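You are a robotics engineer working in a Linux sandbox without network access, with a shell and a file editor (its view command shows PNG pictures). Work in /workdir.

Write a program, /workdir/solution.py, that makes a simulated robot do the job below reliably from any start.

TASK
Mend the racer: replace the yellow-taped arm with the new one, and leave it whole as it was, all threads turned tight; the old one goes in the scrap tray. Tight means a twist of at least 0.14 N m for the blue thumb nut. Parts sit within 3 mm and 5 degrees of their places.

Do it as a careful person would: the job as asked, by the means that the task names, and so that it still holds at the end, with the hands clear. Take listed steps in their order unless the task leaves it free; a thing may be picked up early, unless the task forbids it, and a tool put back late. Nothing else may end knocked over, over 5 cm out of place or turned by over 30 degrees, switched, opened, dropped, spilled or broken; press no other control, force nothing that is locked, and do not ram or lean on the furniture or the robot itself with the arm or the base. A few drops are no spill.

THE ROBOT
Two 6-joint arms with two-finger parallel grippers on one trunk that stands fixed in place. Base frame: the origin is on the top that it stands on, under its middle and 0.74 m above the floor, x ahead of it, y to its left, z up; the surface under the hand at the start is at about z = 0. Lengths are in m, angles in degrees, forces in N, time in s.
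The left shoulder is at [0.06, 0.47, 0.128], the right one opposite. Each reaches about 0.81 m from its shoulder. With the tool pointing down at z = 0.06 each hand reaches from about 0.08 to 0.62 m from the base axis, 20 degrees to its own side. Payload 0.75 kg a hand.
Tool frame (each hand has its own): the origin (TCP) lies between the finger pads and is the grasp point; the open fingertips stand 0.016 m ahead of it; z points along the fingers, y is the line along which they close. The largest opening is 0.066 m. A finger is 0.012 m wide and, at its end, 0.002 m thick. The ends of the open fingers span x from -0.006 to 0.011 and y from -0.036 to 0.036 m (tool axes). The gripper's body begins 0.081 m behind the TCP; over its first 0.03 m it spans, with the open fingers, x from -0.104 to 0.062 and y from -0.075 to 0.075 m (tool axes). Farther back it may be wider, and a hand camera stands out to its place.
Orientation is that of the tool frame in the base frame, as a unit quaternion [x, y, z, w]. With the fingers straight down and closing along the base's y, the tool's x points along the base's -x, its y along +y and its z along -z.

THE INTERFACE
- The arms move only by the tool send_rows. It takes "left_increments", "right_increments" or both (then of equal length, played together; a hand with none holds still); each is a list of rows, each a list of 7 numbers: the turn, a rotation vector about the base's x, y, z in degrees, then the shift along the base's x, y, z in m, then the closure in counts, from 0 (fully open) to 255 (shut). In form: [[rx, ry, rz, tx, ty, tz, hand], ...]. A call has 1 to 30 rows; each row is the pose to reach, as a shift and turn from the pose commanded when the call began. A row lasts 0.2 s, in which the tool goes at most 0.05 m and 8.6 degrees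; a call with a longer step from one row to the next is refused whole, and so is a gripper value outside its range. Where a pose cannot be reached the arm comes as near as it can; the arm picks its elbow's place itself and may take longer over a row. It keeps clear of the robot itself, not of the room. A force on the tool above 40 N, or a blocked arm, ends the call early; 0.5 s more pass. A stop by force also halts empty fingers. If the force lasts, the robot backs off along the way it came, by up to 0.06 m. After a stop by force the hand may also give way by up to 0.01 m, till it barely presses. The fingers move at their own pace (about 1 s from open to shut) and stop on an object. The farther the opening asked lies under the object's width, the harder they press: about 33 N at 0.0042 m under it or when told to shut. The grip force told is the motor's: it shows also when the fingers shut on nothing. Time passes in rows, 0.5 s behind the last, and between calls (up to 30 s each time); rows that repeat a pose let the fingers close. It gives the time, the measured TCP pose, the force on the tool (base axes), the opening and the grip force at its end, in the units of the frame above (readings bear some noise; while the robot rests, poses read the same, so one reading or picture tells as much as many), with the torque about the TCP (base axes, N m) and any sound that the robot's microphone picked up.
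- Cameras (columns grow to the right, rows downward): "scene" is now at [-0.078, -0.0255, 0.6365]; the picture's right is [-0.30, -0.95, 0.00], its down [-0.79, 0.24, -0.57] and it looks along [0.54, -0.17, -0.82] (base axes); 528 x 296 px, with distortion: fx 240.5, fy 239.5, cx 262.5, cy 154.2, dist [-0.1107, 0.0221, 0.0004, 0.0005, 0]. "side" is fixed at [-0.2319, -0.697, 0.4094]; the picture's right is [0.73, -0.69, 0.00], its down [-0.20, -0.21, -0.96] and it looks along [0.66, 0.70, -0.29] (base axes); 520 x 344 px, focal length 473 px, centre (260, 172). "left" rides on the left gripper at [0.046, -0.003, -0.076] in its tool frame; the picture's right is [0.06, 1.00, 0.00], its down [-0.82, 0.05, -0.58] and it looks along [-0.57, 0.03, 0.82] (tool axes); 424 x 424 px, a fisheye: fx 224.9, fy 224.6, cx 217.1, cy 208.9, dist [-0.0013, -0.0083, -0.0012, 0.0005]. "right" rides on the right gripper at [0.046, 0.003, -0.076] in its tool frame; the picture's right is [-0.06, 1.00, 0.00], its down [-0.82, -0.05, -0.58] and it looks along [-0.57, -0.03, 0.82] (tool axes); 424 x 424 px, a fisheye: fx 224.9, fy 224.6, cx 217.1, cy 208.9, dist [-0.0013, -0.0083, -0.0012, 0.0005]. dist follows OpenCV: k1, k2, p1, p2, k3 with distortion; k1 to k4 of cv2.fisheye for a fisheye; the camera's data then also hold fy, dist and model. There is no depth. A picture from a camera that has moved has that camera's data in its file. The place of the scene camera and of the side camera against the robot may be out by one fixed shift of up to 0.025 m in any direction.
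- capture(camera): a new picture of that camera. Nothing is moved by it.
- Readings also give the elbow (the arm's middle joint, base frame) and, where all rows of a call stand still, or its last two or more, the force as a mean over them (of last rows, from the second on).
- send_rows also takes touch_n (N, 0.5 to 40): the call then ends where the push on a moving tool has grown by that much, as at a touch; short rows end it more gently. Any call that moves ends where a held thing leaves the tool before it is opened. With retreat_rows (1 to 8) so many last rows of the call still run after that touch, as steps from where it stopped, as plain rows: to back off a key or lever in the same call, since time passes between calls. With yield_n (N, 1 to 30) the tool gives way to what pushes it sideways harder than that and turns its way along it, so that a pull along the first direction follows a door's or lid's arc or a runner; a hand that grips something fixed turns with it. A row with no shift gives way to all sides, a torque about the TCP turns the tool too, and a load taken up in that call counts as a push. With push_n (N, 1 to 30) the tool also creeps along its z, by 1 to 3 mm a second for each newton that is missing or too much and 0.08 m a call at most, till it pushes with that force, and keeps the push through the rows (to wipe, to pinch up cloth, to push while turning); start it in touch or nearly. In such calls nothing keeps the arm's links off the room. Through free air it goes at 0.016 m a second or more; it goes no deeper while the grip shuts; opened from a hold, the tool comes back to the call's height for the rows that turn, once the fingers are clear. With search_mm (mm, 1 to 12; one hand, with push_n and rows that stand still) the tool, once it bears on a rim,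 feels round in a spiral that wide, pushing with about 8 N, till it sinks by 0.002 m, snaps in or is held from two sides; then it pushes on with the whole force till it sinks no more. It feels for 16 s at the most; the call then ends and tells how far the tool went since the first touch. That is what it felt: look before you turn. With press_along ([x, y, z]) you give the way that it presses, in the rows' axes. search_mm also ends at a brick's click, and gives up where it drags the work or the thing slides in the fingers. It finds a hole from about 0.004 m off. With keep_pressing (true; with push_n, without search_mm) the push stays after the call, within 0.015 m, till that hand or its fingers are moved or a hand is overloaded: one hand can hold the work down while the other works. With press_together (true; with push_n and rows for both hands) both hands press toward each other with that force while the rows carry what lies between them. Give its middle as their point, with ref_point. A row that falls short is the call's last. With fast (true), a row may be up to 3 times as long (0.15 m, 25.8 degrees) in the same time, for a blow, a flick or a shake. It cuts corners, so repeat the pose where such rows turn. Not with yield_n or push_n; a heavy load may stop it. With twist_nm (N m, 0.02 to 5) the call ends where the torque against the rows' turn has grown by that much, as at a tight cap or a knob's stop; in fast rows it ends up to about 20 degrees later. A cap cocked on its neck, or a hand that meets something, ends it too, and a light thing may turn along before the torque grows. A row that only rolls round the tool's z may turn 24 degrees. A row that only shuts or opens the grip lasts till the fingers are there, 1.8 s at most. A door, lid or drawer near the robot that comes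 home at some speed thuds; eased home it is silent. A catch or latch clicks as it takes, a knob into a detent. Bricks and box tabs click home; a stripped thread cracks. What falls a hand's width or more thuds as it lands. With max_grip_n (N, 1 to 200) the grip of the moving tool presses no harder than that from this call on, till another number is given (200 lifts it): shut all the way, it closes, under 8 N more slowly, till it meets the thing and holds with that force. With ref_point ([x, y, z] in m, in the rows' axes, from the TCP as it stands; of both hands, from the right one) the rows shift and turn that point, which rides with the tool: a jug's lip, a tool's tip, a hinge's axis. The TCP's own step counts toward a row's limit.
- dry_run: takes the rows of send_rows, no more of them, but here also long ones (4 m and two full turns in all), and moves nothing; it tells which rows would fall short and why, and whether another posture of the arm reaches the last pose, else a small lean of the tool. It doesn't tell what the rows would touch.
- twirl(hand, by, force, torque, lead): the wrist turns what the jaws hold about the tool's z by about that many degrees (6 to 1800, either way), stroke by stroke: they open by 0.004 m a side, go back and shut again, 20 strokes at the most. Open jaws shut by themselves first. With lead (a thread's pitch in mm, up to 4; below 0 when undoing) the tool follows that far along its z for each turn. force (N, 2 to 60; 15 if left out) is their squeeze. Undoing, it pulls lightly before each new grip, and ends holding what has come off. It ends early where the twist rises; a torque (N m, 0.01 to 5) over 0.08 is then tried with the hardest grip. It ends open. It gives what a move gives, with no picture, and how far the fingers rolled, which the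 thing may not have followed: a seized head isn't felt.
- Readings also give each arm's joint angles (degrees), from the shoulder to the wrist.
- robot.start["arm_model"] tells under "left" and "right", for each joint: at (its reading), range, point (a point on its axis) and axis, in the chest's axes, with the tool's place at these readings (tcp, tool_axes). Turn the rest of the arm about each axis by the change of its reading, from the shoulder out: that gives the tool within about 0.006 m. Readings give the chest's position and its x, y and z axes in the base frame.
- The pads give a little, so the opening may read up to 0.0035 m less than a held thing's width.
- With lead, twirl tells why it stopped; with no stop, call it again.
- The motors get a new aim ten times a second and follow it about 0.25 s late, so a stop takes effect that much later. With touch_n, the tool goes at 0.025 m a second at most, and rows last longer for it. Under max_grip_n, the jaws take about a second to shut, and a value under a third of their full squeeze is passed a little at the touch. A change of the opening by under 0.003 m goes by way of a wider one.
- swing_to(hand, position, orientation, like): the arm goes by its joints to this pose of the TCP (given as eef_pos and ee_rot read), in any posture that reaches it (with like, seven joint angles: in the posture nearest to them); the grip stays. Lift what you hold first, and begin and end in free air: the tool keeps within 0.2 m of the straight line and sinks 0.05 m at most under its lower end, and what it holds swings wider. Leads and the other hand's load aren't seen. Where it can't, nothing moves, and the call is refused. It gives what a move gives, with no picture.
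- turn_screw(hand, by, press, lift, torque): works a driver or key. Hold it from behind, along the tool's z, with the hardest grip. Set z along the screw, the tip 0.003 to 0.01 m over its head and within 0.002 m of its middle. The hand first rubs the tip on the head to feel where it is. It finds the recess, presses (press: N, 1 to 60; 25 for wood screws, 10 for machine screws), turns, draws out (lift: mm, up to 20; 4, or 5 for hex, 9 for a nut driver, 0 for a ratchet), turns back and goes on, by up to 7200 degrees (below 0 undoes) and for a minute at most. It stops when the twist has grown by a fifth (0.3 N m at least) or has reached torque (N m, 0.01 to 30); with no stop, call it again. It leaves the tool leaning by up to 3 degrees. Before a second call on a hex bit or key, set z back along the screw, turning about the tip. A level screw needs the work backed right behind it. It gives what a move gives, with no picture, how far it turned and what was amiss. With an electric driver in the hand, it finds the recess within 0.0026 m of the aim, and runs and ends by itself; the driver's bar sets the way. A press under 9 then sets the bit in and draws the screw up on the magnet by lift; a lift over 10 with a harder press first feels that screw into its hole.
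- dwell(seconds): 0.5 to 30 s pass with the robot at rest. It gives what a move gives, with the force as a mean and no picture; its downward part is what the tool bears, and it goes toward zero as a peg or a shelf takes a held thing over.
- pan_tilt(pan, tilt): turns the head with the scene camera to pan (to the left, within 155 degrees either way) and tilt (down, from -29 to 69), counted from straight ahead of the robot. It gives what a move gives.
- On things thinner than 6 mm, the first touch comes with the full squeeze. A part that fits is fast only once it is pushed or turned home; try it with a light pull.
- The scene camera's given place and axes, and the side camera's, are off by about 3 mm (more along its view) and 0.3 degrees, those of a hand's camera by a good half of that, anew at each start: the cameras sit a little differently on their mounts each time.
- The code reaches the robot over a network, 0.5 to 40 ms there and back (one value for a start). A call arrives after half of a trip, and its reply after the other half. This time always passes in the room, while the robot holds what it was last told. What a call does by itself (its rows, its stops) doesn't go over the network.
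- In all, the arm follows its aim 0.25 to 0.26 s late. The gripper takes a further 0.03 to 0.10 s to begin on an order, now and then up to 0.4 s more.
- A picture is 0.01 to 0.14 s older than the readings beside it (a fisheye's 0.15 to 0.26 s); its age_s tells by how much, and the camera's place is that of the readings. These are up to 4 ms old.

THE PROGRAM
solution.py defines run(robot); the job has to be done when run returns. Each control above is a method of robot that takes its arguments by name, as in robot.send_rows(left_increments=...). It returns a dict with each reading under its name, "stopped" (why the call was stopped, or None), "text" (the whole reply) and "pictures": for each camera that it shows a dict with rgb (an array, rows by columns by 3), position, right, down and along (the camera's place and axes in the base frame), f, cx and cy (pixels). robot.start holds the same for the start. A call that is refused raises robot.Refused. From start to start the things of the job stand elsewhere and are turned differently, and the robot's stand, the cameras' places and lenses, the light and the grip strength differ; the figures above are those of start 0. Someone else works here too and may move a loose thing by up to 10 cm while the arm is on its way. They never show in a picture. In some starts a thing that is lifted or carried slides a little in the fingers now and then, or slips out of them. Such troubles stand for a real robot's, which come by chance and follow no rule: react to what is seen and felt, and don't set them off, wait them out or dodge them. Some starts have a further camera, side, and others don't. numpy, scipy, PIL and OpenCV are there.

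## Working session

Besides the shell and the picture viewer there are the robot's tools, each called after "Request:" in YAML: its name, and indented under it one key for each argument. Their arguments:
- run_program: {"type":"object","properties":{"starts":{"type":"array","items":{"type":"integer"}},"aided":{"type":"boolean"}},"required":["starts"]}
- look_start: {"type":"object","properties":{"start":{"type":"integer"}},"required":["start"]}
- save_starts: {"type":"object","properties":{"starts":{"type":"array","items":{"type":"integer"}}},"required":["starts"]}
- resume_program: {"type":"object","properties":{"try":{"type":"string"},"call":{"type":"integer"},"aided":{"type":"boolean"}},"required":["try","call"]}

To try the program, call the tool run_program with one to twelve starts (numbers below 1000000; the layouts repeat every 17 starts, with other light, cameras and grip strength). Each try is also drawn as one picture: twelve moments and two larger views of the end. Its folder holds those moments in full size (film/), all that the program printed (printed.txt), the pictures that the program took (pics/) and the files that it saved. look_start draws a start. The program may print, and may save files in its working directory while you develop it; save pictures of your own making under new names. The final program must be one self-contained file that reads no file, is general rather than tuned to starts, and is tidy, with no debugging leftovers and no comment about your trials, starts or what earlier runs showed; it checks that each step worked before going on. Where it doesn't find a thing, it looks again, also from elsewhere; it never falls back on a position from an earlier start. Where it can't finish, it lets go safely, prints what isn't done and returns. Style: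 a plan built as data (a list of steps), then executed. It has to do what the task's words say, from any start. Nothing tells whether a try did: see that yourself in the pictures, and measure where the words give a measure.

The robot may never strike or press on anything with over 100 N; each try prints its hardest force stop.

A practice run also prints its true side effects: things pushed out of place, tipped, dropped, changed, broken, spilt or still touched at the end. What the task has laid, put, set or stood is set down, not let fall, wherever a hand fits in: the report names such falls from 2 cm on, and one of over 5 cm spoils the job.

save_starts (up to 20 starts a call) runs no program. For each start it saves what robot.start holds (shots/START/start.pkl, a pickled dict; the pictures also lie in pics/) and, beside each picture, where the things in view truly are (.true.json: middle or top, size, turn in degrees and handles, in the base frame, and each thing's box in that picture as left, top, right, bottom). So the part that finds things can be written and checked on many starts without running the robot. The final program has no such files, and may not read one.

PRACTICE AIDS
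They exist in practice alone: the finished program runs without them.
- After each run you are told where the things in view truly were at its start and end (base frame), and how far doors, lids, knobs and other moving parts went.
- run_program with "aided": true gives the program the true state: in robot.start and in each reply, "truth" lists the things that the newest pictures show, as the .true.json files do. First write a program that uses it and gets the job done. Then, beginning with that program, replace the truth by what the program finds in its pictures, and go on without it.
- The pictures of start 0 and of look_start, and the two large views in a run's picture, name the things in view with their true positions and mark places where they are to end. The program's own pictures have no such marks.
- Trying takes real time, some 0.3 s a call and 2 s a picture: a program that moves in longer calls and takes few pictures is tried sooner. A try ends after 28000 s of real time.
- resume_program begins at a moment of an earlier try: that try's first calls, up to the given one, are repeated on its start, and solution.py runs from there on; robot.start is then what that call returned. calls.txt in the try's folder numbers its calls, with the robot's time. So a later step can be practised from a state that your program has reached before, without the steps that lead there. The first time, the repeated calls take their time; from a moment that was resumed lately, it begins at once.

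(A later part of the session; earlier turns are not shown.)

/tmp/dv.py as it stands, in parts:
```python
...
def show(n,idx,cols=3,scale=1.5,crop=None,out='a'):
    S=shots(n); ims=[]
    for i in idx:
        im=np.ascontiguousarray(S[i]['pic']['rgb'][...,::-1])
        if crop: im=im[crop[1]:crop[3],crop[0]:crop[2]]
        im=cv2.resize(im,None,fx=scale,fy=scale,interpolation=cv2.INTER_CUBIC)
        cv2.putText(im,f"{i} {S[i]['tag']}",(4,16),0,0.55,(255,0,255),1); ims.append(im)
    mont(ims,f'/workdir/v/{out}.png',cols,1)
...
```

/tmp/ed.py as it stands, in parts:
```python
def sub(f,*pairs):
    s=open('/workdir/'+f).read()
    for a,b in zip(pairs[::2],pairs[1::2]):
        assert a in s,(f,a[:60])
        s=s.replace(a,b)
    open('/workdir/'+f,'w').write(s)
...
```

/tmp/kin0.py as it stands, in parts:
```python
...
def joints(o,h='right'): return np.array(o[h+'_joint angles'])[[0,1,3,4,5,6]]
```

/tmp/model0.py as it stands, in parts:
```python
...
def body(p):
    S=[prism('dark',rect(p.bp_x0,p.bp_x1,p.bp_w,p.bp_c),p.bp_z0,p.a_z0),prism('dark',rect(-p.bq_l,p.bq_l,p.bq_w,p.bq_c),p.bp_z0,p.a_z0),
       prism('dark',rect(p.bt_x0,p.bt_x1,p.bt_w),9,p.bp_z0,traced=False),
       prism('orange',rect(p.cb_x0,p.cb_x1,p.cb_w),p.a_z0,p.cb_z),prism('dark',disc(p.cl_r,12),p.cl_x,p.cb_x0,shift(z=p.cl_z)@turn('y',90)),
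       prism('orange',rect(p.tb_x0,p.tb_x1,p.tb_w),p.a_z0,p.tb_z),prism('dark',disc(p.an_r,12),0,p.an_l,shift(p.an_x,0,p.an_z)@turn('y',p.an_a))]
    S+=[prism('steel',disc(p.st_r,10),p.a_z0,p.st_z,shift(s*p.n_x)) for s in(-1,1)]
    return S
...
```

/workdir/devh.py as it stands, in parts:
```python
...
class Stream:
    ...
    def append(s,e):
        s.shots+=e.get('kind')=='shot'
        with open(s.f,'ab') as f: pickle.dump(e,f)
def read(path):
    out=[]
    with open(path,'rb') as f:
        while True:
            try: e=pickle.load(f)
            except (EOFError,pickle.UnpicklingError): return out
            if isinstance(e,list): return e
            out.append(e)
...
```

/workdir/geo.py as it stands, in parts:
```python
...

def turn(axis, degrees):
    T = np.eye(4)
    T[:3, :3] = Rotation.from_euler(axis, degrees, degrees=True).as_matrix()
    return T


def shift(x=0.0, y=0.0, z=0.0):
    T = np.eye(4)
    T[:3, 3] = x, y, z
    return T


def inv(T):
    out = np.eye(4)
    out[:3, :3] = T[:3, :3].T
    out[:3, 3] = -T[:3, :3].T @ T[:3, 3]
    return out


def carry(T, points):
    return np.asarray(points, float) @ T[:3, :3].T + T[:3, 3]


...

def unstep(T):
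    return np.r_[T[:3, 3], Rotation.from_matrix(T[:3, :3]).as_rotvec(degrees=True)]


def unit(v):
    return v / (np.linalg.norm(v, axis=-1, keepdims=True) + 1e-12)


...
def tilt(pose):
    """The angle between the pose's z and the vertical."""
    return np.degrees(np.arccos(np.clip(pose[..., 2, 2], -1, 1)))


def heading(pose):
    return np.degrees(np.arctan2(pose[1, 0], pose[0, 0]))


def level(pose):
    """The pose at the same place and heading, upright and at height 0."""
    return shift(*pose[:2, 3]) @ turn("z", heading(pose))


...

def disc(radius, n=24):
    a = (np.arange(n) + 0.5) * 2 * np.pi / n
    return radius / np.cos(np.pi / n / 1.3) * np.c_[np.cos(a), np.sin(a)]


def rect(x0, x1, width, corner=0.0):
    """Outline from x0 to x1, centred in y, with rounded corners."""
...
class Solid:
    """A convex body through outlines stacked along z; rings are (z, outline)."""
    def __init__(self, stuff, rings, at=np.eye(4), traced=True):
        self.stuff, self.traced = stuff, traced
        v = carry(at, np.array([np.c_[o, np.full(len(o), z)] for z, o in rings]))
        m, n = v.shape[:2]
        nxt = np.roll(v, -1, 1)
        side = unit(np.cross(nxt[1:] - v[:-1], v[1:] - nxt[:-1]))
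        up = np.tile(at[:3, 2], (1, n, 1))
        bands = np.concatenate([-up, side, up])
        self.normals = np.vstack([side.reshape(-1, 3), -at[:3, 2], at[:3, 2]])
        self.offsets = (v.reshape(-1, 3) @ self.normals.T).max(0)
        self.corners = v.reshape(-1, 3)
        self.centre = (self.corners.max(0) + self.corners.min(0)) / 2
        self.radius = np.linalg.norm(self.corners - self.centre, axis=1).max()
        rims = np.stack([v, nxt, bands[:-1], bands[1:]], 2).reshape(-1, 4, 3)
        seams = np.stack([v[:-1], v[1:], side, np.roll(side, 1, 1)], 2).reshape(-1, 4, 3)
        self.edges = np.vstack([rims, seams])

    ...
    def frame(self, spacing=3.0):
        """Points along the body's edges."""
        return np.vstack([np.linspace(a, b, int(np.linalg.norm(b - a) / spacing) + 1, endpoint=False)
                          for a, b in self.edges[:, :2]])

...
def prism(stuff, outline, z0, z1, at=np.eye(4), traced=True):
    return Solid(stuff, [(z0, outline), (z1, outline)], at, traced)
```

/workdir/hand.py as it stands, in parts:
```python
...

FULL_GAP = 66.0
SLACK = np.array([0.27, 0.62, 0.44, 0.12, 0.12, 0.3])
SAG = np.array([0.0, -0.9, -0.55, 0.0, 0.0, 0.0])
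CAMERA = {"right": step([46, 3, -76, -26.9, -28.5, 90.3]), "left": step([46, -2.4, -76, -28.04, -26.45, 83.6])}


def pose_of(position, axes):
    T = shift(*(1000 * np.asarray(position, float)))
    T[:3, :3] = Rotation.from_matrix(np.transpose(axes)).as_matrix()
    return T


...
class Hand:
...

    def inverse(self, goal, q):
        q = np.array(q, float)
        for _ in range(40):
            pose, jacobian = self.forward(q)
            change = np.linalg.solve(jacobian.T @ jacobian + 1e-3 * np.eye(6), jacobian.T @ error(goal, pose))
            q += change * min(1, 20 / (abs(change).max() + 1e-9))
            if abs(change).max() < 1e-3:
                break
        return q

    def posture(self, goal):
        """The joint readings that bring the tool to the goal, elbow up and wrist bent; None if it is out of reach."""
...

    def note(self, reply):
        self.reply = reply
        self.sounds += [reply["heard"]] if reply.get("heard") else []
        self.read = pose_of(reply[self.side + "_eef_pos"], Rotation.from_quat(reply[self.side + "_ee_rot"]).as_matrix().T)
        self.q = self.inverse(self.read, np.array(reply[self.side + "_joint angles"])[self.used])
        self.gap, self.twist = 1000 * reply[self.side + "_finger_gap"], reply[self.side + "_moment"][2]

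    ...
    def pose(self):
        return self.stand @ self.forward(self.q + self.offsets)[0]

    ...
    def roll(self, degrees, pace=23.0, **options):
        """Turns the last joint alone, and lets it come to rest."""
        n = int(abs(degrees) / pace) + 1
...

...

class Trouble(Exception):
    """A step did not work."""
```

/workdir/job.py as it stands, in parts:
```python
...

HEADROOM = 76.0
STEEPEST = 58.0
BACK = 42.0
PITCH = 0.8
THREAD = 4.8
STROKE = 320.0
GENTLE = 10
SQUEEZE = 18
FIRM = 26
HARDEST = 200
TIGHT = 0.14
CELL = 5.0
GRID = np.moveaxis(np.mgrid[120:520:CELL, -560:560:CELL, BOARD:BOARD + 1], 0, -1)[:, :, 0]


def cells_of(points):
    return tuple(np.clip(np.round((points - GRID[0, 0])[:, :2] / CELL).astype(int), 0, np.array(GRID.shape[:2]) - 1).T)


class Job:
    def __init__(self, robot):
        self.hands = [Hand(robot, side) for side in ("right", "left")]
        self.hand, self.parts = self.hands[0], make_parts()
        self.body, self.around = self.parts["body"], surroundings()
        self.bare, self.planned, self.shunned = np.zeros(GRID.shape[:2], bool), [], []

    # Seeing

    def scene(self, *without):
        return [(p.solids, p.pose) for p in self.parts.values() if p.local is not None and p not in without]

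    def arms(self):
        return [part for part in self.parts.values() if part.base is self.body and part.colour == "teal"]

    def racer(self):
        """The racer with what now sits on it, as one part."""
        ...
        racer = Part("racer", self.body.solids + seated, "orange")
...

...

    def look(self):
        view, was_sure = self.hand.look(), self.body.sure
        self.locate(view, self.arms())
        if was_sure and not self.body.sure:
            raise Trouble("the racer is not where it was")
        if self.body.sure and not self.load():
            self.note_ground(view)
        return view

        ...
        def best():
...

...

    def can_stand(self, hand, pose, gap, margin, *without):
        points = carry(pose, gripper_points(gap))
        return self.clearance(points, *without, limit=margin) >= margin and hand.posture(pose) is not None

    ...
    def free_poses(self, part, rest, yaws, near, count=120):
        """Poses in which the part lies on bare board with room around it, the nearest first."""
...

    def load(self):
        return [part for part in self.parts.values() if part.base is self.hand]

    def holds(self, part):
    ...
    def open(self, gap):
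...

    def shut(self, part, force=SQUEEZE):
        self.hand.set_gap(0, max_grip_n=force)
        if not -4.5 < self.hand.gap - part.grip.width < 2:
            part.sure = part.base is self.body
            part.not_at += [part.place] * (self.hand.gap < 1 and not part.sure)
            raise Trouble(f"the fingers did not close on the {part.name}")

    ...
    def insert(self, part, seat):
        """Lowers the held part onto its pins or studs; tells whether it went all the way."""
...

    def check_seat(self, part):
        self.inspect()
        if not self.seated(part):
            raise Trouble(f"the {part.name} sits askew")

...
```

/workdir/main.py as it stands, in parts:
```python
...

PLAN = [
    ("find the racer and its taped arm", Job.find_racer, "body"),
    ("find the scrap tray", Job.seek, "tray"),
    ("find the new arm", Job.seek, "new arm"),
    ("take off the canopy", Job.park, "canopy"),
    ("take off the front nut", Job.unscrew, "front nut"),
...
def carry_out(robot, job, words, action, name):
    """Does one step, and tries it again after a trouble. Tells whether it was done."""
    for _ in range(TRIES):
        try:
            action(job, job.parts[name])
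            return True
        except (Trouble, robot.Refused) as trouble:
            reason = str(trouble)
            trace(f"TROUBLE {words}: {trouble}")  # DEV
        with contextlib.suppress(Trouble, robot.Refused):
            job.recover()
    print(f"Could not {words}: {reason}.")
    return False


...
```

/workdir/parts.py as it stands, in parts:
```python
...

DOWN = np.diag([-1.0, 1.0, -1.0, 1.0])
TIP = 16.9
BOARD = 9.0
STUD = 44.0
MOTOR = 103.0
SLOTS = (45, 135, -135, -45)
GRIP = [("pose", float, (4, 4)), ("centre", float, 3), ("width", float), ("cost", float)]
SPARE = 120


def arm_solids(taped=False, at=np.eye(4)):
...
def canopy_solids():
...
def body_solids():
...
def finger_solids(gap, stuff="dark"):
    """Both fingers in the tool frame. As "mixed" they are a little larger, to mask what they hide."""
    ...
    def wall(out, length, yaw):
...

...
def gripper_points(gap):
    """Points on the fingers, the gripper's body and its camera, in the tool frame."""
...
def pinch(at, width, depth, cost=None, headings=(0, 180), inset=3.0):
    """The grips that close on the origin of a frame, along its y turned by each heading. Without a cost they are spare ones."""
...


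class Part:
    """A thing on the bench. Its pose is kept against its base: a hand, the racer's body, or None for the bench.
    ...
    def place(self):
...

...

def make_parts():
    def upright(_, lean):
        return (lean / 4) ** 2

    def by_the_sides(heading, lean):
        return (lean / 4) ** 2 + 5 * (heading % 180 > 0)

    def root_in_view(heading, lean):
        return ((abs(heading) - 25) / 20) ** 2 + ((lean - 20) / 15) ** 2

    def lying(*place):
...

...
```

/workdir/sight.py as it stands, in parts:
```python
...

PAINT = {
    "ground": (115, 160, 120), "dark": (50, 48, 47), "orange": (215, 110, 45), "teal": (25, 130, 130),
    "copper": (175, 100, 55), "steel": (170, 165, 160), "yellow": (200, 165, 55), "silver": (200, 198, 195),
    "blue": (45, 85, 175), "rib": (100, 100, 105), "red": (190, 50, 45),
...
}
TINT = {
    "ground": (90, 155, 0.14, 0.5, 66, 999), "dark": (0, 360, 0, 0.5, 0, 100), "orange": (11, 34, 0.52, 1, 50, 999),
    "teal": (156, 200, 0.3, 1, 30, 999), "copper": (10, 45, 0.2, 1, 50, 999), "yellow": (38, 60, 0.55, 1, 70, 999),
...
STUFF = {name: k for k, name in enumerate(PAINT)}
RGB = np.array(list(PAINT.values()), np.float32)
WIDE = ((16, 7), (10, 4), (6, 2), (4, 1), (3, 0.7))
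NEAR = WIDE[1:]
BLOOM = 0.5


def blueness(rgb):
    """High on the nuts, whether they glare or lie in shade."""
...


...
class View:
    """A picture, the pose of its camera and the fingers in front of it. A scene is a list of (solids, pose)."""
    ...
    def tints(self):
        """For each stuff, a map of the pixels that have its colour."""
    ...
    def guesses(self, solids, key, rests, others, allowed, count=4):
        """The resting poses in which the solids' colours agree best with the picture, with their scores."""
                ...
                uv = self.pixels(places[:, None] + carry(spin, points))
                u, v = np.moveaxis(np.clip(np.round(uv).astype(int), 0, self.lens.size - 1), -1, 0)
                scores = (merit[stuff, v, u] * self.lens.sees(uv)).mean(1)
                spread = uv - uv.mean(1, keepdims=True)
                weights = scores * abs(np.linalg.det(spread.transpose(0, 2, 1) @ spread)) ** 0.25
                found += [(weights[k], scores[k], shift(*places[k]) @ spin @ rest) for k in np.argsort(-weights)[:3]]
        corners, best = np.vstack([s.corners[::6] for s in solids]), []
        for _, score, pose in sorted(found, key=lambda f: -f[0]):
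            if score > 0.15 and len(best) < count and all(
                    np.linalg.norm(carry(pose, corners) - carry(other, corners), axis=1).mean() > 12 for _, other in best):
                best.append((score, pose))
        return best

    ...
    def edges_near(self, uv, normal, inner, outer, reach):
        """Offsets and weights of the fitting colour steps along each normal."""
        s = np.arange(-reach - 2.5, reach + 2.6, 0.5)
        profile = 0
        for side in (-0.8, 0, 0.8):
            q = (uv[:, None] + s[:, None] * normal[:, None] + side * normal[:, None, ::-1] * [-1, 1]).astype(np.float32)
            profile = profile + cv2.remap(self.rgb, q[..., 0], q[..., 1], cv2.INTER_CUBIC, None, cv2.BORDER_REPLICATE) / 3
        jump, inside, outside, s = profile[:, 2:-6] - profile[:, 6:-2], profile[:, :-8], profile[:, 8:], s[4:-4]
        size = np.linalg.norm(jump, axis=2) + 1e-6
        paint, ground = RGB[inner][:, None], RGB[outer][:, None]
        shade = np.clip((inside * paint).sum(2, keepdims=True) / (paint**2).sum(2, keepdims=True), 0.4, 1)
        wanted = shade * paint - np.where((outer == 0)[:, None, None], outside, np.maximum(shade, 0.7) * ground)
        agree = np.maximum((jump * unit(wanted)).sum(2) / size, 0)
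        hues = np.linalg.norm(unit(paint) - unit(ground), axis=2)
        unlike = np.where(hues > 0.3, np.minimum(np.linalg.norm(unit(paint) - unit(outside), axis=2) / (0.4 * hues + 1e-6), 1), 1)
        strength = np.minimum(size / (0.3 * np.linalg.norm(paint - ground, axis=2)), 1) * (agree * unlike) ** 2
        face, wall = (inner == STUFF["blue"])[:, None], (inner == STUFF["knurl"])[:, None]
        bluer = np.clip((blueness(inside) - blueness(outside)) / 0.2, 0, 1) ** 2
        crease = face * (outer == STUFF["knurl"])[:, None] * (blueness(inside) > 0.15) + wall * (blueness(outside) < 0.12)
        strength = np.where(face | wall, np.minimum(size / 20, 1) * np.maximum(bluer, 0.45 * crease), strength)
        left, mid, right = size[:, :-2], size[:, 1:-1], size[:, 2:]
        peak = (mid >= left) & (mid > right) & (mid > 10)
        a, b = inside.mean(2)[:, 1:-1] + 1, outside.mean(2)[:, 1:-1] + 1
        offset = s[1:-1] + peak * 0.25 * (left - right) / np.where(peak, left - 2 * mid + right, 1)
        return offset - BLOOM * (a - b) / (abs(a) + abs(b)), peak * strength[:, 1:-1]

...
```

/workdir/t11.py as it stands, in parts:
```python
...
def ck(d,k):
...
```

```bash
cd /workdir && mkdir -p bak042 && cp geo.py sight.py parts.py hand.py job.py main.py head.txt bak042/ && python3 build.py && python3 - <<'EOF'
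import ast,re,collections
s=open('solution.py').read(); t=ast.parse(s)
names=collections.Counter(re.findall(r'[A-Za-z_]\w*',s))
for n in ast.walk(t):
    if isinstance(n,(ast.FunctionDef,ast.ClassDef)) and names[n.name]<2: print('unused def',n.name)
    if isinstance(n,ast.Name) and isinstance(n.ctx,ast.Store) and names[n.id]<2: print('unused',n.id)
    if isinstance(n,ast.Attribute) and isinstance(n.ctx,ast.Store) and names[n.attr]<2: print('unused attr',n.attr)
for f in ast.walk(t):
    if isinstance(f,ast.FunctionDef):
        st={n.id for n in ast.walk(f) if isinstance(n,ast.Name) and isinstance(n.ctx,ast.Store)}|{a.arg for a in f.args.args}
        ld={n.id for n in ast.walk(f) if isinstance(n,ast.Name) and isinstance(n.ctx,ast.Load)}
        if st-ld-{'_','self'}: print(f.name,st-ld-{'_','self'})
print('no doc:',[f.name for f in ast.walk(t) if isinstance(f,(ast.FunctionDef,ast.ClassDef)) and not ast.get_docstring(f)])
for k in ('steel','rib','copper','wood','knurl','red'): print(k,names[k],end='; ')
L=s.split('\n'); print(len(L),[sum(len(l)>w for l in L) for w in (120,125,130)])
for i,l in enumerate(L):
    if len(l)>125: print(i,l)
EOF
```

```text
__init__ {'m'}
no doc: ['turn', 'shift', 'inv', 'carry', 'unstep', 'unit', 'heading', 'disc', 'prism', 'best_of', 'arm_solids', 'canopy_solids', 'plate_solids', 'nut_solids', 'body_solids', 'tray_solids', 'make_parts', 'pose_of', 'cells_of', 'Job', 'run', '__init__', 'pixels', 'rays', 'sees', '__init__', 'moved', '__init__', '__init__', 'pixels', 'rays', 'cast', 'wall', '__init__', 'pose', 'place', 'lowest', 'put', 'upright', 'by_the_sides', 'root_in_view', 'lying', '__init__', 'inverse', 'needed', 'note', 'pose', 'set_gap', 'picture', 'look', '__init__', 'scene', 'arms', 'look', 'go_home', 'can_stand', 'load', 'holds',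 'go', 'open', 'shut', 'check_seat', 'section', 'weigh', 'search', 'best', 'fit_from', 'room', 'small_step', 'reached', 'allowed', 'misfit']
steel 1; rib 3; copper 3; wood 3; knurl 6; red 6; 1760 [42, 21, 5]
160         other.normals, other.centre, other.corners = self.normals @ T[:3, :3].T, carry(T, self.centre), carry(T, self.corners)
378         unlike = np.where(hues > 0.3, np.minimum(np.linalg.norm(unit(paint) - unit(outside), axis=2) / (0.4 * hues + 1e-6), 1), 1)
498     return [prism("red", rect(-80, 80, 70), 9, 13), wall(85, 80, 0), wall(40, 170, 90), wall(85, 80, 180), wall(40, 170, 270)]
515     return np.vstack([s.frame(3) for s in fingers[::3]] + [s.frame(12) for s in bulk] + [face.reshape(3, -1).T for face in faces])
519     """The grips that close on the origin of a frame, along its y turned by each heading. Without a cost they are spare ones."""
603         + [g for x, width in ((42, 16.4), (76, 14)) for g in pinch(shift(x, 0, 31.2), width, 5) + pinch(lying(x, 0, 31.2), 5.6, 5)],
695         return q if reached and q[4] > 20 and np.all((q > self.limits[:, 0] + margin) & (q < self.limits[:, 1] - margin)) else None
802         """Rolls to a goal on nearly the same axis. A long roll shakes the joints free of their friction and shows their sag."""
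948         """The best fit of a part in the picture, within a radius around a place, or None. A hint makes the search thorough."""
955             if fit.share > 0.55 and fit.count > (6 if part.small else 20) and all(np.linalg.norm(place - p) > 15 for p in part.not_at):
979                 for pivot, rolls in ((part.centre, (-30, -15, 15, 30, 90, 180, 270)), (ridge, (-120, -90, -60, -30, 30, 60, 90, 120))):
998         return min(self.hands, key=lambda hand: max(np.linalg.norm(place[:2] - hand.points[0, :2]), reach) - (hand is self.hand))
1021         """Looks closely where a part seems to lie, in doubt from more sides. Returns the fit that all looks bear out, or None."""
1064         whole = Part("racer", body_solids() + canopy_solids() + [s for a in SLOTS for s in arm_solids(at=turn("z", a))], "orange")
1105         for distance, yaw, lean in ((150, -50, 0), (120, 50, 15), (100, 130, 0), (95, -10, -10), (135, -90, 10), (170, 0, 0)):
1119                 return np.r_[(seen / np.repeat([0.4, 0.15], 3)).ravel(), x[:6] / 2.5, x[6:12] / np.repeat([0.3, 0.2], 3), x[14]]
1189         cost = grips.cost[by] * (1 if fussy else 0.1) + sum((tilt(poses @ DOWN) / 25) ** 2 for poses in (picks, puts)) + 0.03 * to
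1324             guesses = [pads @ shift(x, 0, z) @ turn("y", a) @ inv(pads) @ before for x, z in ((0, 0), (-5, 0), (5, 0), (0, 5))
1385         """After a trouble: shuns the pose it came at, finds out whether the fingers still hold their part, and draws back."""
1426         tools = [shift(*top) @ turn("z", yaw) @ DOWN @ shift(-3, 0, 4 - TIP) for top in tops for yaw in (-90, -45, 0, 45, 90)]
1481         goals = [goal for goal in self.free_poses(part, rest, [0], self.body.place) if self.hand.posture(goal @ inv(part.local)) is not None]
```

```bash
cd /workdir && cp solution.py /tmp/before.py && awk 'length>120 && !/# DEV$/ {print FILENAME":"FNR":"$0}' head.txt geo.py sight.py parts.py hand.py job.py main.py
```

```text
head.txt:3:PLAN, at the end of this file, lists the steps. Each one looks for itself whether it has worked, and is tried again if not.
geo.py:150:        other.normals, other.centre, other.corners = self.normals @ T[:3, :3].T, carry(T, self.centre), carry(T, self.corners)
sight.py:48:    chosen = np.random.default_rng(0).permutation(np.flatnonzero(np.isfinite(depth) & (stuff != STUFF["mixed"])))[:count]
sight.py:117:        filled = cv2.morphologyEx(np.uint8(~bare & ~tints[STUFF["red"]] & (known == 0)), cv2.MORPH_CLOSE, np.ones((5, 5)))
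sight.py:143:                    np.linalg.norm(carry(pose, corners) - carry(other, corners), axis=1).mean() > 12 for _, other in best):
sight.py:181:            profile = profile + cv2.remap(self.rgb, q[..., 0], q[..., 1], cv2.INTER_CUBIC, None, cv2.BORDER_REPLICATE) / 3
sight.py:189:        unlike = np.where(hues > 0.3, np.minimum(np.linalg.norm(unit(paint) - unit(outside), axis=2) / (0.4 * hues + 1e-6), 1), 1)
sight.py:193:        crease = face * (outer == STUFF["knurl"])[:, None] * (blueness(inside) > 0.15) + wall * (blueness(outside) < 0.12)
parts.py:38:    return ([prism("silver", rect(-57.9, 57.9, 43.8, 6), 34.5, 36.6), prism("dark", rect(-14.85, 14.85, 29.8), 36.6, 48.6)]
parts.py:81:        return Solid("red", [(9, rect(out - 6, out - 3, length - 8)), (37, rect(out - 3, out, length - 6))], turn("z", yaw))
parts.py:83:    return [prism("red", rect(-80, 80, 70), 9, 13), wall(85, 80, 0), wall(40, 170, 90), wall(85, 80, 180), wall(40, 170, 270)]
parts.py:88:    return [prism("mixed", disc(55), 0, 700), *[prism("mixed", disc(85), 0, 160, shift(60, side)) for side in (-470, 470)],
parts.py:100:    return np.vstack([s.frame(3) for s in fingers[::3]] + [s.frame(12) for s in bulk] + [face.reshape(3, -1).T for face in faces])
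parts.py:104:    """The grips that close on the origin of a frame, along its y turned by each heading. Without a cost they are spare ones."""
parts.py:188:        + [g for x, width in ((42, 16.4), (76, 14)) for g in pinch(shift(x, 0, 31.2), width, 5) + pinch(lying(x, 0, 31.2), 5.6, 5)],
hand.py:43:        fit = View(picture, self.mount).fit(finger_solids(self.gap), np.eye(4), [], [1, 1, 1, 0.15, 0.15, 0.15], stages=WIDE)
hand.py:80:        return q if reached and q[4] > 20 and np.all((q > self.limits[:, 0] + margin) & (q < self.limits[:, 1] - margin)) else None
hand.py:106:        self.read = pose_of(reply[self.side + "_eef_pos"], Rotation.from_quat(reply[self.side + "_ee_rot"]).as_matrix().T)
hand.py:177:        rows = [aim + self.slack * way - change * left for left in np.linspace(1, 0, int(abs(change).max() / 0.5) + 2)[1:]]
hand.py:188:        """Rolls to a goal on nearly the same axis. A long roll shakes the joints free of their friction and shows their sag."""
job.py:49:        fit = view.fit(solids, pose, others, [2, 2, 0.5, 0.2, 0.2, 1], stages=NEAR if arms else NEAR[2:], prior=level(pose))
job.py:110:        """Refits a part near its known pose; tells whether it was seen there. A nut's size says little of its distance."""
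job.py:132:        """The best fit of a part in the picture, within a radius around a place, or None. A hint makes the search thorough."""
job.py:139:            if fit.share > 0.55 and fit.count > (6 if part.small else 20) and all(np.linalg.norm(place - p) > 15 for p in part.not_at):
job.py:163:                for pivot, rolls in ((part.centre, (-30, -15, 15, 30, 90, 180, 270)), (ridge, (-120, -90, -60, -30, 30, 60, 90, 120))):
job.py:175:                goal = spot @ turn("y", -out) @ turn("z", yaw + more) @ turn("y", lean) @ DOWN @ shift(-20, 0, -distance)
job.py:183:        return min(self.hands, key=lambda hand: max(np.linalg.norm(place[:2] - hand.points[0, :2]), reach) - (hand is self.hand))
job.py:190:        lies = [turn("z", yaw) @ rest for rest in nut.rests for yaw in range(0, 360, 30 if 5 < tilt(rest) < 175 else 360)]
job.py:207:        """Looks closely where a part seems to lie, in doubt from more sides. Returns the fit that all looks bear out, or None."""
job.py:251:        whole = Part("racer", body_solids() + canopy_solids() + [s for a in SLOTS for s in arm_solids(at=turn("z", a))], "orange")
job.py:293:        for distance, yaw, lean in ((150, -50, 0), (120, 50, 15), (100, 130, 0), (95, -10, -10), (135, -90, 10), (170, 0, 0)):
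job.py:308:                return np.r_[(seen / np.repeat([0.4, 0.15], 3)).ravel(), x[:6] / 2.5, x[6:12] / np.repeat([0.3, 0.2], 3), x[14]]
job.py:369:        With no start, the part is in the fingers and stays so. A fussy route ends with the grip that suits the part best.
job.py:379:        cost = grips.cost[by] * (1 if fussy else 0.1) + sum((tilt(poses @ DOWN) / 25) ** 2 for poses in (picks, puts)) + 0.03 * to
job.py:445:            points = np.vstack([gripper_points(round(hand.gap))] + [carry(part.local, part.points) for part in self.load()])
job.py:515:            guesses = [pads @ shift(x, 0, z) @ turn("y", a) @ inv(pads) @ before for x, z in ((0, 0), (-5, 0), (5, 0), (0, 5))
job.py:577:        """After a trouble: shuns the pose it came at, finds out whether the fingers still hold their part, and draws back."""
job.py:600:        left = [stop for rest in part.rests for stop in self.free_poses(part, rest, range(0, 360, 30), self.body.place, 36)]
job.py:618:        tools = [shift(*top) @ turn("z", yaw) @ DOWN @ shift(-3, 0, 4 - TIP) for top in tops for yaw in (-90, -45, 0, 45, 90)]
job.py:676:        goals = [goal for goal in self.free_poses(part, rest, [0], self.body.place) if self.hand.posture(goal @ inv(part.local)) is not None]
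job.py:700:            slopes = hand.stand[:3, :3] @ jacobian[:3] + np.radians(np.cross((hand.stand[:3, :3] @ jacobian[3:]).T, lever)).T
job.py:763:        """An arm has play on its pins till it is clamped. Fingers that close where its motor belongs set it straight."""
```

```bash
cd /workdir && cat > head.txt <<'EOF'
"""Mends the racer: the taped arm goes into the scrap tray and the new arm takes its place.

PLAN, at the end of this file, lists the steps. Each one checks that it has worked, and is tried again if not.

Every part is modelled as a few convex solids. Its pose is found by fitting their outlines to the pictures of the hand
cameras. The racer also serves as the target on which an arm learns the offsets of its joints.

Lengths are in mm and angles in degrees; poses are 4 x 4 matrices. The racer's parts are modelled in the racer's own
frame (origin on the bench under its middle, x toward its tail), its arms along x.
"""
EOF
python3 - <<'EOF'
from ed import *
sub('geo.py',
'''        other.normals, other.centre, other.corners = self.normals @ T[:3, :3].T, carry(T, self.centre), carry(T, self.corners)
''','''        other.centre, other.corners = carry(T, self.centre), carry(T, self.corners)
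        other.normals = self.normals @ T[:3, :3].T
''',
'        m, n = v.shape[:2]\n        nxt = np.roll(v, -1, 1)\n','        nxt = np.roll(v, -1, 1)\n','(1, n, 1))','(1, v.shape[1], 1))',
'def carry(T, points):\n','def carry(T, points):\n    """The points, moved by the pose."""\n',
'def unstep(T):\n','def unstep(T):\n    """The shift and the rotation vector of a pose."""\n',
'def heading(pose):\n','def heading(pose):\n    """Where the pose\'s x points, seen from above."""\n',
'def disc(radius, n=24):\n','def disc(radius, n=24):\n    """A round outline of n corners."""\n',
'\n\ndef turn(axis, degrees):','\n\n# ---- Geometry ----\n\ndef turn(axis, degrees):')
sub('sight.py',
'PAINT = {\n','# ---- Pictures ----\n\n# The colour of each stuff. "ground" is the green board; "mixed" stands for whatever has no one colour.\nPAINT = {\n',
'TINT = {\n','# The ranges of hue, saturation and value that a stuff may show.\nTINT = {\n',
'"steel": (170, 165, 160), ','',
'''WIDE = ((16, 7), (10, 4), (6, 2), (4, 1), (3, 0.7))
NEAR = WIDE[1:]
BLOOM = 0.5
''','''WIDE = ((16, 7), (10, 4), (6, 2), (4, 1), (3, 0.7))  # the stages of a fit: reach and tolerance in pixels
NEAR = WIDE[1:]
BLOOM = 0.5  # pixels by which a bright face spreads into a dark one
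''',
'''    chosen = np.random.default_rng(0).permutation(np.flatnonzero(np.isfinite(depth) & (stuff != STUFF["mixed"])))[:count]
''','''    hits = np.flatnonzero(np.isfinite(depth) & (stuff != STUFF["mixed"]))
    chosen = np.random.default_rng(0).permutation(hits)[:count]
''',
'''        filled = cv2.morphologyEx(np.uint8(~bare & ~tints[STUFF["red"]] & (known == 0)), cv2.MORPH_CLOSE, np.ones((5, 5)))
''','''        unknown = np.uint8(~bare & ~tints[STUFF["red"]] & (known == 0))
        filled = cv2.morphologyEx(unknown, cv2.MORPH_CLOSE, np.ones((5, 5)))
''',
'''            if score > 0.15 and len(best) < count and all(
                    np.linalg.norm(carry(pose, corners) - carry(other, corners), axis=1).mean() > 12 for _, other in best):
''','''            gaps = (np.linalg.norm(carry(pose - other, corners), axis=1).mean() for _, other in best)
            if score > 0.15 and len(best) < count and all(gap > 12 for gap in gaps):
''',
'''            q = (uv[:, None] + s[:, None] * normal[:, None] + side * normal[:, None, ::-1] * [-1, 1]).astype(np.float32)
            profile = profile + cv2.remap(self.rgb, q[..., 0], q[..., 1], cv2.INTER_CUBIC, None, cv2.BORDER_REPLICATE) / 3
''','''            q = (uv[:, None] + s[:, None] * normal[:, None] + side * normal[:, None, ::-1] * [-1, 1]).astype(np.float32)
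            profile += cv2.remap(self.rgb, q[..., 0], q[..., 1], cv2.INTER_CUBIC, None, cv2.BORDER_REPLICATE) / 3
''',
'''        unlike = np.where(hues > 0.3, np.minimum(np.linalg.norm(unit(paint) - unit(outside), axis=2) / (0.4 * hues + 1e-6), 1), 1)
''','''        unlike = np.linalg.norm(unit(paint) - unit(outside), axis=2) / (0.4 * hues + 1e-6)
        unlike = np.where(hues > 0.3, np.minimum(unlike, 1), 1)
''',
'''        crease = face * (outer == STUFF["knurl"])[:, None] * (blueness(inside) > 0.15) + wall * (blueness(outside) < 0.12)
''','''        crease = face & (outer == STUFF["knurl"])[:, None] & (blueness(inside) > 0.15)
        crease |= wall & (blueness(outside) < 0.12)
''')
sub('parts.py',
'''DOWN = np.diag([-1.0, 1.0, -1.0, 1.0])
TIP = 16.9
BOARD = 9.0
STUD = 44.0
MOTOR = 103.0
SLOTS = (45, 135, -135, -45)
''','''# ---- The parts and their grips ----

DOWN = np.diag([-1.0, 1.0, -1.0, 1.0])  # the tool, pointing down
TIP = 16.9  # the fingertips ahead of the TCP
BOARD = 9.0  # the top of the repair board
STUD = 44.0  # the studs from the racer's middle
MOTOR = 103.0  # the motors from the racer's middle
SLOTS = (45, 135, -135, -45)  # where the arms point
''','SPARE = 120\n','SPARE = 120  # the cost of a grip that only serves to turn a part over or to shift it\n',
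'''    return ([prism("silver", rect(-57.9, 57.9, 43.8, 6), 34.5, 36.6), prism("dark", rect(-14.85, 14.85, 29.8), 36.6, 48.6)]
            + [prism("rib", rect(x - 0.85, x + 0.85, 23.8), 48.6, 48.9) for x in range(-10, 11, 4)])
''','''    return [prism("silver", rect(-57.9, 57.9, 43.8, 6), 34.5, 36.6),
            prism("dark", rect(-14.85, 14.85, 29.8), 36.6, 48.6),
            *[prism("rib", rect(x - 0.85, x + 0.85, 23.8), 48.6, 48.9) for x in range(-10, 11, 4)]]
''',
'''        return Solid("red", [(9, rect(out - 6, out - 3, length - 8)), (37, rect(out - 3, out, length - 6))], turn("z", yaw))
''','''        foot, rim = rect(out - 6, out - 3, length - 8), rect(out - 3, out, length - 6)
        return Solid("red", [(9, foot), (37, rim)], turn("z", yaw))
''',
'''    return [prism("red", rect(-80, 80, 70), 9, 13), wall(85, 80, 0), wall(40, 170, 90), wall(85, 80, 180), wall(40, 170, 270)]
''','''    return [prism("red", rect(-80, 80, 70), 9, 13),
            wall(85, 80, 0), wall(40, 170, 90), wall(85, 80, 180), wall(40, 170, 270)]
''',
'''    return [prism("mixed", disc(55), 0, 700), *[prism("mixed", disc(85), 0, 160, shift(60, side)) for side in (-470, 470)],
''','''    return [prism("mixed", disc(55), 0, 700),
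            *[prism("mixed", disc(85), 0, 160, shift(60, side)) for side in (-470, 470)],
''',
'''    return np.vstack([s.frame(3) for s in fingers[::3]] + [s.frame(12) for s in bulk] + [face.reshape(3, -1).T for face in faces])
''','''    return np.vstack([s.frame(3) for s in fingers[::3]] + [s.frame(12) for s in bulk]
                     + [face.reshape(3, -1).T for face in faces])
''',
'''"""The grips that close on the origin of a frame, along its y turned by each heading. Without a cost they are spare ones."""''',
'''"""Grips that close on the origin of a frame, along its y turned by each heading; spare ones if without a cost."""''',
'''        + [g for x, width in ((42, 16.4), (76, 14)) for g in pinch(shift(x, 0, 31.2), width, 5) + pinch(lying(x, 0, 31.2), 5.6, 5)],
''','''        + [g for x, width in ((42, 16.4), (76, 14))
           for g in pinch(shift(x, 0, 31.2), width, 5) + pinch(lying(x, 0, 31.2), 5.6, 5)],
''',
'def make_parts():\n','def make_parts():\n    """All things of the job by name, their places yet unknown."""\n')
sub('hand.py',
'''FULL_GAP = 66.0
SLACK = np.array([0.27, 0.62, 0.44, 0.12, 0.12, 0.3])
SAG = np.array([0.0, -0.9, -0.55, 0.0, 0.0, 0.0])
''','''# ---- The hands ----

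FULL_GAP = 66.0
SLACK = np.array([0.27, 0.62, 0.44, 0.12, 0.12, 0.3])  # how far friction lets each joint trail its aim
SAG = np.array([0.0, -0.9, -0.55, 0.0, 0.0, 0.0])  # how far each joint is aimed ahead against the arm's weight
''',
'''        fit = View(picture, self.mount).fit(finger_solids(self.gap), np.eye(4), [], [1, 1, 1, 0.15, 0.15, 0.15], stages=WIDE)
''','''        view = View(picture, self.mount)
        fit = view.fit(finger_solids(self.gap), np.eye(4), [], [1, 1, 1, 0.15, 0.15, 0.15], stages=WIDE)
''',
'''        return q if reached and q[4] > 20 and np.all((q > self.limits[:, 0] + margin) & (q < self.limits[:, 1] - margin)) else None
''','''        within = np.all((q > self.limits[:, 0] + margin) & (q < self.limits[:, 1] - margin))
        return q if reached and within and q[4] > 20 else None
''',
'''        self.read = pose_of(reply[self.side + "_eef_pos"], Rotation.from_quat(reply[self.side + "_ee_rot"]).as_matrix().T)
''','''        axes = Rotation.from_quat(reply[self.side + "_ee_rot"]).as_matrix().T
        self.read = pose_of(reply[self.side + "_eef_pos"], axes)
''',
'''        rows = [aim + self.slack * way - change * left for left in np.linspace(1, 0, int(abs(change).max() / 0.5) + 2)[1:]]
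''','''        n = int(abs(change).max() / 0.5) + 2
        rows = [aim + self.slack * way - change * left for left in np.linspace(1, 0, n)[1:]]
''',
'"""Rolls to a goal on nearly the same axis. A long roll shakes the joints free of their friction and shows their sag."""',
'"""Rolls to a goal on nearly the same axis. A long roll shakes the joints free and so shows their sag."""',
'    def inverse(self, goal, q):\n','    def inverse(self, goal, q):\n        """The joint angles near q that bring the tool to the goal."""\n',
'    def note(self, reply):\n','    def note(self, reply):\n        """Takes in the readings of a reply."""\n',
'''class Trouble(Exception):
    """A step did not work."""
''','',
'def pose_of(position, axes):','class Trouble(Exception):\n    """A step did not work."""\n\n\ndef pose_of(position, axes):')
sub('job.py',
'''HEADROOM = 76.0
STEEPEST = 58.0
BACK = 42.0
PITCH = 0.8
THREAD = 4.8
STROKE = 320.0
GENTLE = 10
SQUEEZE = 18
FIRM = 26
HARDEST = 200
TIGHT = 0.14
CELL = 5.0
''','''# ---- The job ----

HEADROOM = 76.0  # the least height for travel over the racer
STEEPEST = 58.0  # the most that the tool leans from the vertical
BACK = 42.0  # the straight way along which the fingers come up to a part
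PITCH = 0.8  # of the studs' thread
THREAD = 4.8  # the length of thread that a nut runs down
STROKE = 320.0  # one turn of the wrist at a nut
GENTLE, SQUEEZE, FIRM, HARDEST = 10, 18, 26, 200  # grip forces in N
TIGHT = 0.14  # the twist of a tight nut in N m
CELL = 5.0  # of the map of the bare board
''',
'def cells_of(points):\n','def cells_of(points):\n    """The cells of the map that lie under these points."""\n',
'''    return tuple(np.clip(np.round((points - GRID[0, 0])[:, :2] / CELL).astype(int), 0, np.array(GRID.shape[:2]) - 1).T)
''','''    cells = np.round((points - GRID[0, 0])[:, :2] / CELL).astype(int)
    return tuple(np.clip(cells, 0, np.array(GRID.shape[:2]) - 1).T)
''',
'class Job:\n','class Job:\n    """What is known of the bench, and the steps of the repair. Whatever does not work raises Trouble."""\n\n',
'''        fit = view.fit(solids, pose, others, [2, 2, 0.5, 0.2, 0.2, 1], stages=NEAR if arms else NEAR[2:], prior=level(pose))
''','''        stages = NEAR if arms else NEAR[2:]
        fit = view.fit(solids, pose, others, [2, 2, 0.5, 0.2, 0.2, 1], stages=stages, prior=level(pose))
''',
'    def look(self):\n','    def look(self):\n        """Takes a picture with the working hand, and keeps track of the racer and the bare board in it."""\n',
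'"""Refits a part near its known pose; tells whether it was seen there. A nut\'s size says little of its distance."""',
'"""Refits a part near its known pose; tells whether it was seen there."""',
'"""The best fit of a part in the picture, within a radius around a place, or None. A hint makes the search thorough."""',
'"""The best fit of a part within a radius around a place, or None. A hint makes the search thorough."""',
'''            if fit.share > 0.55 and fit.count > (6 if part.small else 20) and all(np.linalg.norm(place - p) > 15 for p in part.not_at):
''','''            ruled_out = any(np.linalg.norm(place - other) <= 15 for other in part.not_at)
            if fit.share > 0.55 and fit.count > (6 if part.small else 20) and not ruled_out:
''',
'''                for pivot, rolls in ((part.centre, (-30, -15, 15, 30, 90, 180, 270)), (ridge, (-120, -90, -60, -30, 30, 60, 90, 120))):
''','''                for pivot, rolls in ((part.centre, (-30, -15, 15, 30, 90, 180, 270)),
                                     (ridge, (-120, -90, -60, -30, 30, 60, 90, 120))):
''',
'''                goal = spot @ turn("y", -out) @ turn("z", yaw + more) @ turn("y", lean) @ DOWN @ shift(-20, 0, -distance)
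''','''                aim = spot @ turn("y", -out) @ turn("z", yaw + more) @ turn("y", lean)
                goal = aim @ DOWN @ shift(-20, 0, -distance)
''',
'''        return min(self.hands, key=lambda hand: max(np.linalg.norm(place[:2] - hand.points[0, :2]), reach) - (hand is self.hand))
''','''        def distance(hand):
            return max(np.linalg.norm(place[:2] - hand.points[0, :2]), reach) - (hand is self.hand)

        return min(self.hands, key=distance)
''',
'''        lies = [turn("z", yaw) @ rest for rest in nut.rests for yaw in range(0, 360, 30 if 5 < tilt(rest) < 175 else 360)]
''','''        lies = [turn("z", yaw) @ rest for rest in nut.rests
                for yaw in range(0, 360, 30 if 5 < tilt(rest) < 175 else 360)]
''',
'"""Looks closely where a part seems to lie, in doubt from more sides. Returns the fit that all looks bear out, or None."""',
'"""Looks closely where a part seems to lie, in doubt from more sides; returns the fit borne out, or None."""',
'''        whole = Part("racer", body_solids() + canopy_solids() + [s for a in SLOTS for s in arm_solids(at=turn("z", a))], "orange")
''','''        arms = [solid for slot in SLOTS for solid in arm_solids(at=turn("z", slot))]
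        whole = Part("racer", body_solids() + canopy_solids() + arms, "orange")
''',
'''        for distance, yaw, lean in ((150, -50, 0), (120, 50, 15), (100, 130, 0), (95, -10, -10), (135, -90, 10), (170, 0, 0)):
''','''        looks = (150, -50, 0), (120, 50, 15), (100, 130, 0), (95, -10, -10), (135, -90, 10), (170, 0, 0)
        for distance, yaw, lean in looks:
''',
'''                return np.r_[(seen / np.repeat([0.4, 0.15], 3)).ravel(), x[:6] / 2.5, x[6:12] / np.repeat([0.3, 0.2], 3), x[14]]
''','''                priors = np.r_[x[:6] / 2.5, x[6:12] / np.repeat([0.3, 0.2], 3), x[14]]
                return np.r_[(seen / np.repeat([0.4, 0.15], 3)).ravel(), priors]
''',
'With no start, the part is in the fingers and stays so. A fussy route ends with the grip that suits the part best.',
'With no start, the part is in the fingers and stays so. A fussy route needs a grip that suits the part well.',
'''        cost = grips.cost[by] * (1 if fussy else 0.1) + sum((tilt(poses @ DOWN) / 25) ** 2 for poses in (picks, puts)) + 0.03 * to
''','''        leaning = sum((tilt(poses @ DOWN) / 25) ** 2 for poses in (picks, puts))
        cost = grips.cost[by] * (1 if fussy else 0.1) + leaning + 0.03 * to
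''',
'''            points = np.vstack([gripper_points(round(hand.gap))] + [carry(part.local, part.points) for part in self.load()])
''','''            held = [carry(part.local, part.points) for part in self.load()]
            points = np.vstack([gripper_points(round(hand.gap)), *held])
''',
'''            guesses = [pads @ shift(x, 0, z) @ turn("y", a) @ inv(pads) @ before for x, z in ((0, 0), (-5, 0), (5, 0), (0, 5))
''','''            guesses = [pads @ shift(x, 0, z) @ turn("y", a) @ inv(pads) @ before
                       for x, z in ((0, 0), (-5, 0), (5, 0), (0, 5))
''',
'"""After a trouble: shuns the pose it came at, finds out whether the fingers still hold their part, and draws back."""',
'"""After a trouble: shuns the pose it came at, finds out whether the part is still held, and draws back."""',
'''        left = [stop for rest in part.rests for stop in self.free_poses(part, rest, range(0, 360, 30), self.body.place, 36)]
''','''        left = [stop for rest in part.rests
                for stop in self.free_poses(part, rest, range(0, 360, 30), self.body.place, 36)]
''',
'''        tools = [shift(*top) @ turn("z", yaw) @ DOWN @ shift(-3, 0, 4 - TIP) for top in tops for yaw in (-90, -45, 0, 45, 90)]
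''','''        tools = [shift(*top) @ turn("z", yaw) @ DOWN @ shift(-3, 0, 4 - TIP)
                 for top in tops for yaw in (-90, -45, 0, 45, 90)]
''',
'''        goals = [goal for goal in self.free_poses(part, rest, [0], self.body.place) if self.hand.posture(goal @ inv(part.local)) is not None]
''','''        goals = [goal for goal in self.free_poses(part, rest, [0], self.body.place)
                 if self.hand.posture(goal @ inv(part.local)) is not None]
''',
'''            slopes = hand.stand[:3, :3] @ jacobian[:3] + np.radians(np.cross((hand.stand[:3, :3] @ jacobian[3:]).T, lever)).T
''','''            shifts, turns = hand.stand[:3, :3] @ jacobian[:3], hand.stand[:3, :3] @ jacobian[3:]
            slopes = shifts + np.radians(np.cross(turns.T, lever)).T
''',
'"""An arm has play on its pins till it is clamped. Fingers that close where its motor belongs set it straight."""',
'"""An arm has play on its pins till it is clamped. Fingers that shut where its motor belongs straighten it."""',
'    def scene(self, *without):\n','    def scene(self, *without):\n        """The solids and poses of all parts whose places are known."""\n',
'    def arms(self):\n','    def arms(self):\n        """The arms that now sit on the racer."""\n',
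'    def can_stand(self, hand, pose, gap, margin, *without):\n','    def can_stand(self, hand, pose, gap, margin, *without):\n        """Whether the hand reaches the pose and keeps this margin from everything there."""\n',
'    def load(self):\n','    def load(self):\n        """The part in the working hand, as a list of one or none."""\n',
'    def shut(self, part, force=SQUEEZE):\n','    def shut(self, part, force=SQUEEZE):\n        """Grips the part, and checks by the opening that it is between the fingers."""\n',
'    def check_seat(self, part):\n','    def check_seat(self, part):\n        """Looks whether the part sits right on the racer."""\n')
sub('main.py','PLAN = [\n','# ---- The plan: what each step does, how, and to which part ----\n\nPLAN = [\n',
'        except (Trouble, robot.Refused) as trouble:','        except (Trouble, robot.Refused, np.linalg.LinAlgError) as trouble:')
EOF
python3 build.py; awk 'length>120' solution.py; python3 - <<'EOF'
import sys; sys.path.insert(0,'/workdir'); sys.path.insert(0,'/tmp')
import solution as N, before as O, numpy as np
from devh import read
S=[e for e in read('/workdir/runs/042_start3005/log.pkl') if e['kind']=='shot']
from t11 import ck
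j=ck('042_start3005',6)
for e in S[30:52:4]:
    h=[h for h in j.hands if h.side==e['cam']][0]; h.note(e['o']); r=[]
    for M in (O,N):
        v=M.View(e['pic'],h.pose@h.mount,[(M.finger_solids(h.gap,'mixed'),h.pose)]); P=M.make_parts()
        f=v.fit(P['body'].solids,j.body.pose,[],[2]*6); n=v.fit(P['front nut'].solids,j.parts['front nut'].pose,[],[2]*6)
        g=v.guesses(P['canopy'].solids,'orange',P['canopy'].rests,[],lambda p:np.ones(len(p),bool))
        r.append((round(f.count,3),round(n.count,3),len(g),round(sum(x[1].sum() for x in g),2)))
    print(r[0]==r[1],r[1])
EOF
sed -n 1,30p solution.py; tail -75 solution.py
```

```text
"""Mends the racer: the taped arm goes into the scrap tray and the new arm takes its place.

PLAN, at the end of this file, lists the steps. Each one checks that it has worked, and is tried again if not.

Every part is modelled as a few convex solids. Its pose is found by fitting their outlines to the pictures of the hand
cameras. The racer also serves as the target on which an arm learns the offsets of its joints.

Lengths are in mm and angles in degrees; poses are 4 x 4 matrices. The racer's parts are modelled in the racer's own
frame (origin on the bench under its middle, x toward its tail), its arms along x.
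"""

import contextlib
import copy
import functools
import itertools

import cv2
import numpy as np
from scipy.optimize import least_squares
from scipy.spatial.transform import Rotation


# ---- Geometry ----

def turn(axis, degrees):
    T = np.eye(4)
    T[:3, :3] = Rotation.from_euler(axis, degrees, degrees=True).as_matrix()
    return T


        """Lays a part into the scrap tray."""
        tray = self.parts["tray"]
        if not tray.sure:
            for held in self.load():
                self.put_aside(held)
            self.find(tray, tray.place)
        floor = shift(z=4) @ level(tray.pose)
        goals = [floor @ shift(x) @ turn("z", yaw) @ shift(-carry(rest, part.centre)[0]) @ rest
                 for rest in part.rests[:2] for x in (0, -16, 16) for yaw in (0, 180, -12, 168, 12, 192)]
        self.set_down(part, self.take(part, lambda: goals, False), tray)
        if not part.sure:
            self.find(part, part.place)
        if np.any(np.abs(carry(inv(tray.pose) @ part.pose, part.points)[:, :2]) > (86, 42)):
            raise Trouble(f"the {part.name} does not lie in the tray")

    def withdraw(self, _=None):
        """Lays down what is held and takes the hand away from the bench."""
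        for part in self.load():
            self.put_aside(part)
        self.go_home()


# ---- The plan: what each step does, how, and to which part ----

PLAN = [
    ("find the racer and its taped arm", Job.find_racer, "body"),
    ("find the scrap tray", Job.seek, "tray"),
    ("find the new arm", Job.seek, "new arm"),
    ("take off the canopy", Job.park, "canopy"),
    ("take off the front nut", Job.unscrew, "front nut"),
    ("take off the rear nut", Job.unscrew, "rear nut"),
    ("take off the clamp plate", Job.park, "plate"),
    ("lay the taped arm in the scrap tray", Job.scrap, "old arm"),
    ("put in the new arm", Job.mount, "new arm"),
    *[(f"see that {arm} sits on its pins", Job.mount, arm) for arm in ("arm 1", "arm 2", "arm 3")],
    ("put on the clamp plate", Job.mount, "plate"),
    ("set the front nut on its stud", Job.start_nut, "front nut"),
    ("run the front nut on loosely", Job.run_on, "front nut"),
    ("set the rear nut on its stud", Job.start_nut, "rear nut"),
    ("run the rear nut on loosely", Job.run_on, "rear nut"),
    ("see that the clamp plate lies flat", Job.check_seat, "plate"),
    *[(f"set {arm} straight", Job.straighten, arm) for arm in ("new arm", "arm 1", "arm 2", "arm 3")],
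    ("run the rear nut down", Job.run_down, "rear nut"),
    ("run the front nut down", Job.run_down, "front nut"),
    ("turn the front nut tight", Job.tighten, "front nut"),
    ("turn the rear nut tight", Job.tighten, "rear nut"),
    ("see that the clamp plate still sits right", Job.check_seat, "plate"),
    ("put on the canopy", Job.snap_on, "canopy"),
    ("take the hand away", Job.withdraw, "body"),
]
TRIES = 6


def carry_out(robot, job, words, action, name):
    """Does one step, and tries it again after a trouble. Tells whether it was done."""
    for _ in range(TRIES):
        try:
            action(job, job.parts[name])
            return True
        except (Trouble, robot.Refused, np.linalg.LinAlgError) as trouble:
            reason = str(trouble)
        with contextlib.suppress(Trouble, robot.Refused):
            job.recover()
    print(f"Could not {words}: {reason}.")
    return False


def run(robot):
    job = Job(robot)
    for number, entry in enumerate(PLAN):
        if not carry_out(robot, job, *entry):
            carry_out(robot, job, *PLAN[-1])
            print("Not done:", "; ".join(words for words, _, _ in PLAN[number:-1]))
            return
    print("The racer is mended.")Traceback (most recent call last):
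  File "<stdin>", line 10, in <module>
AttributeError: module 'solution' has no attribute 'View'
```

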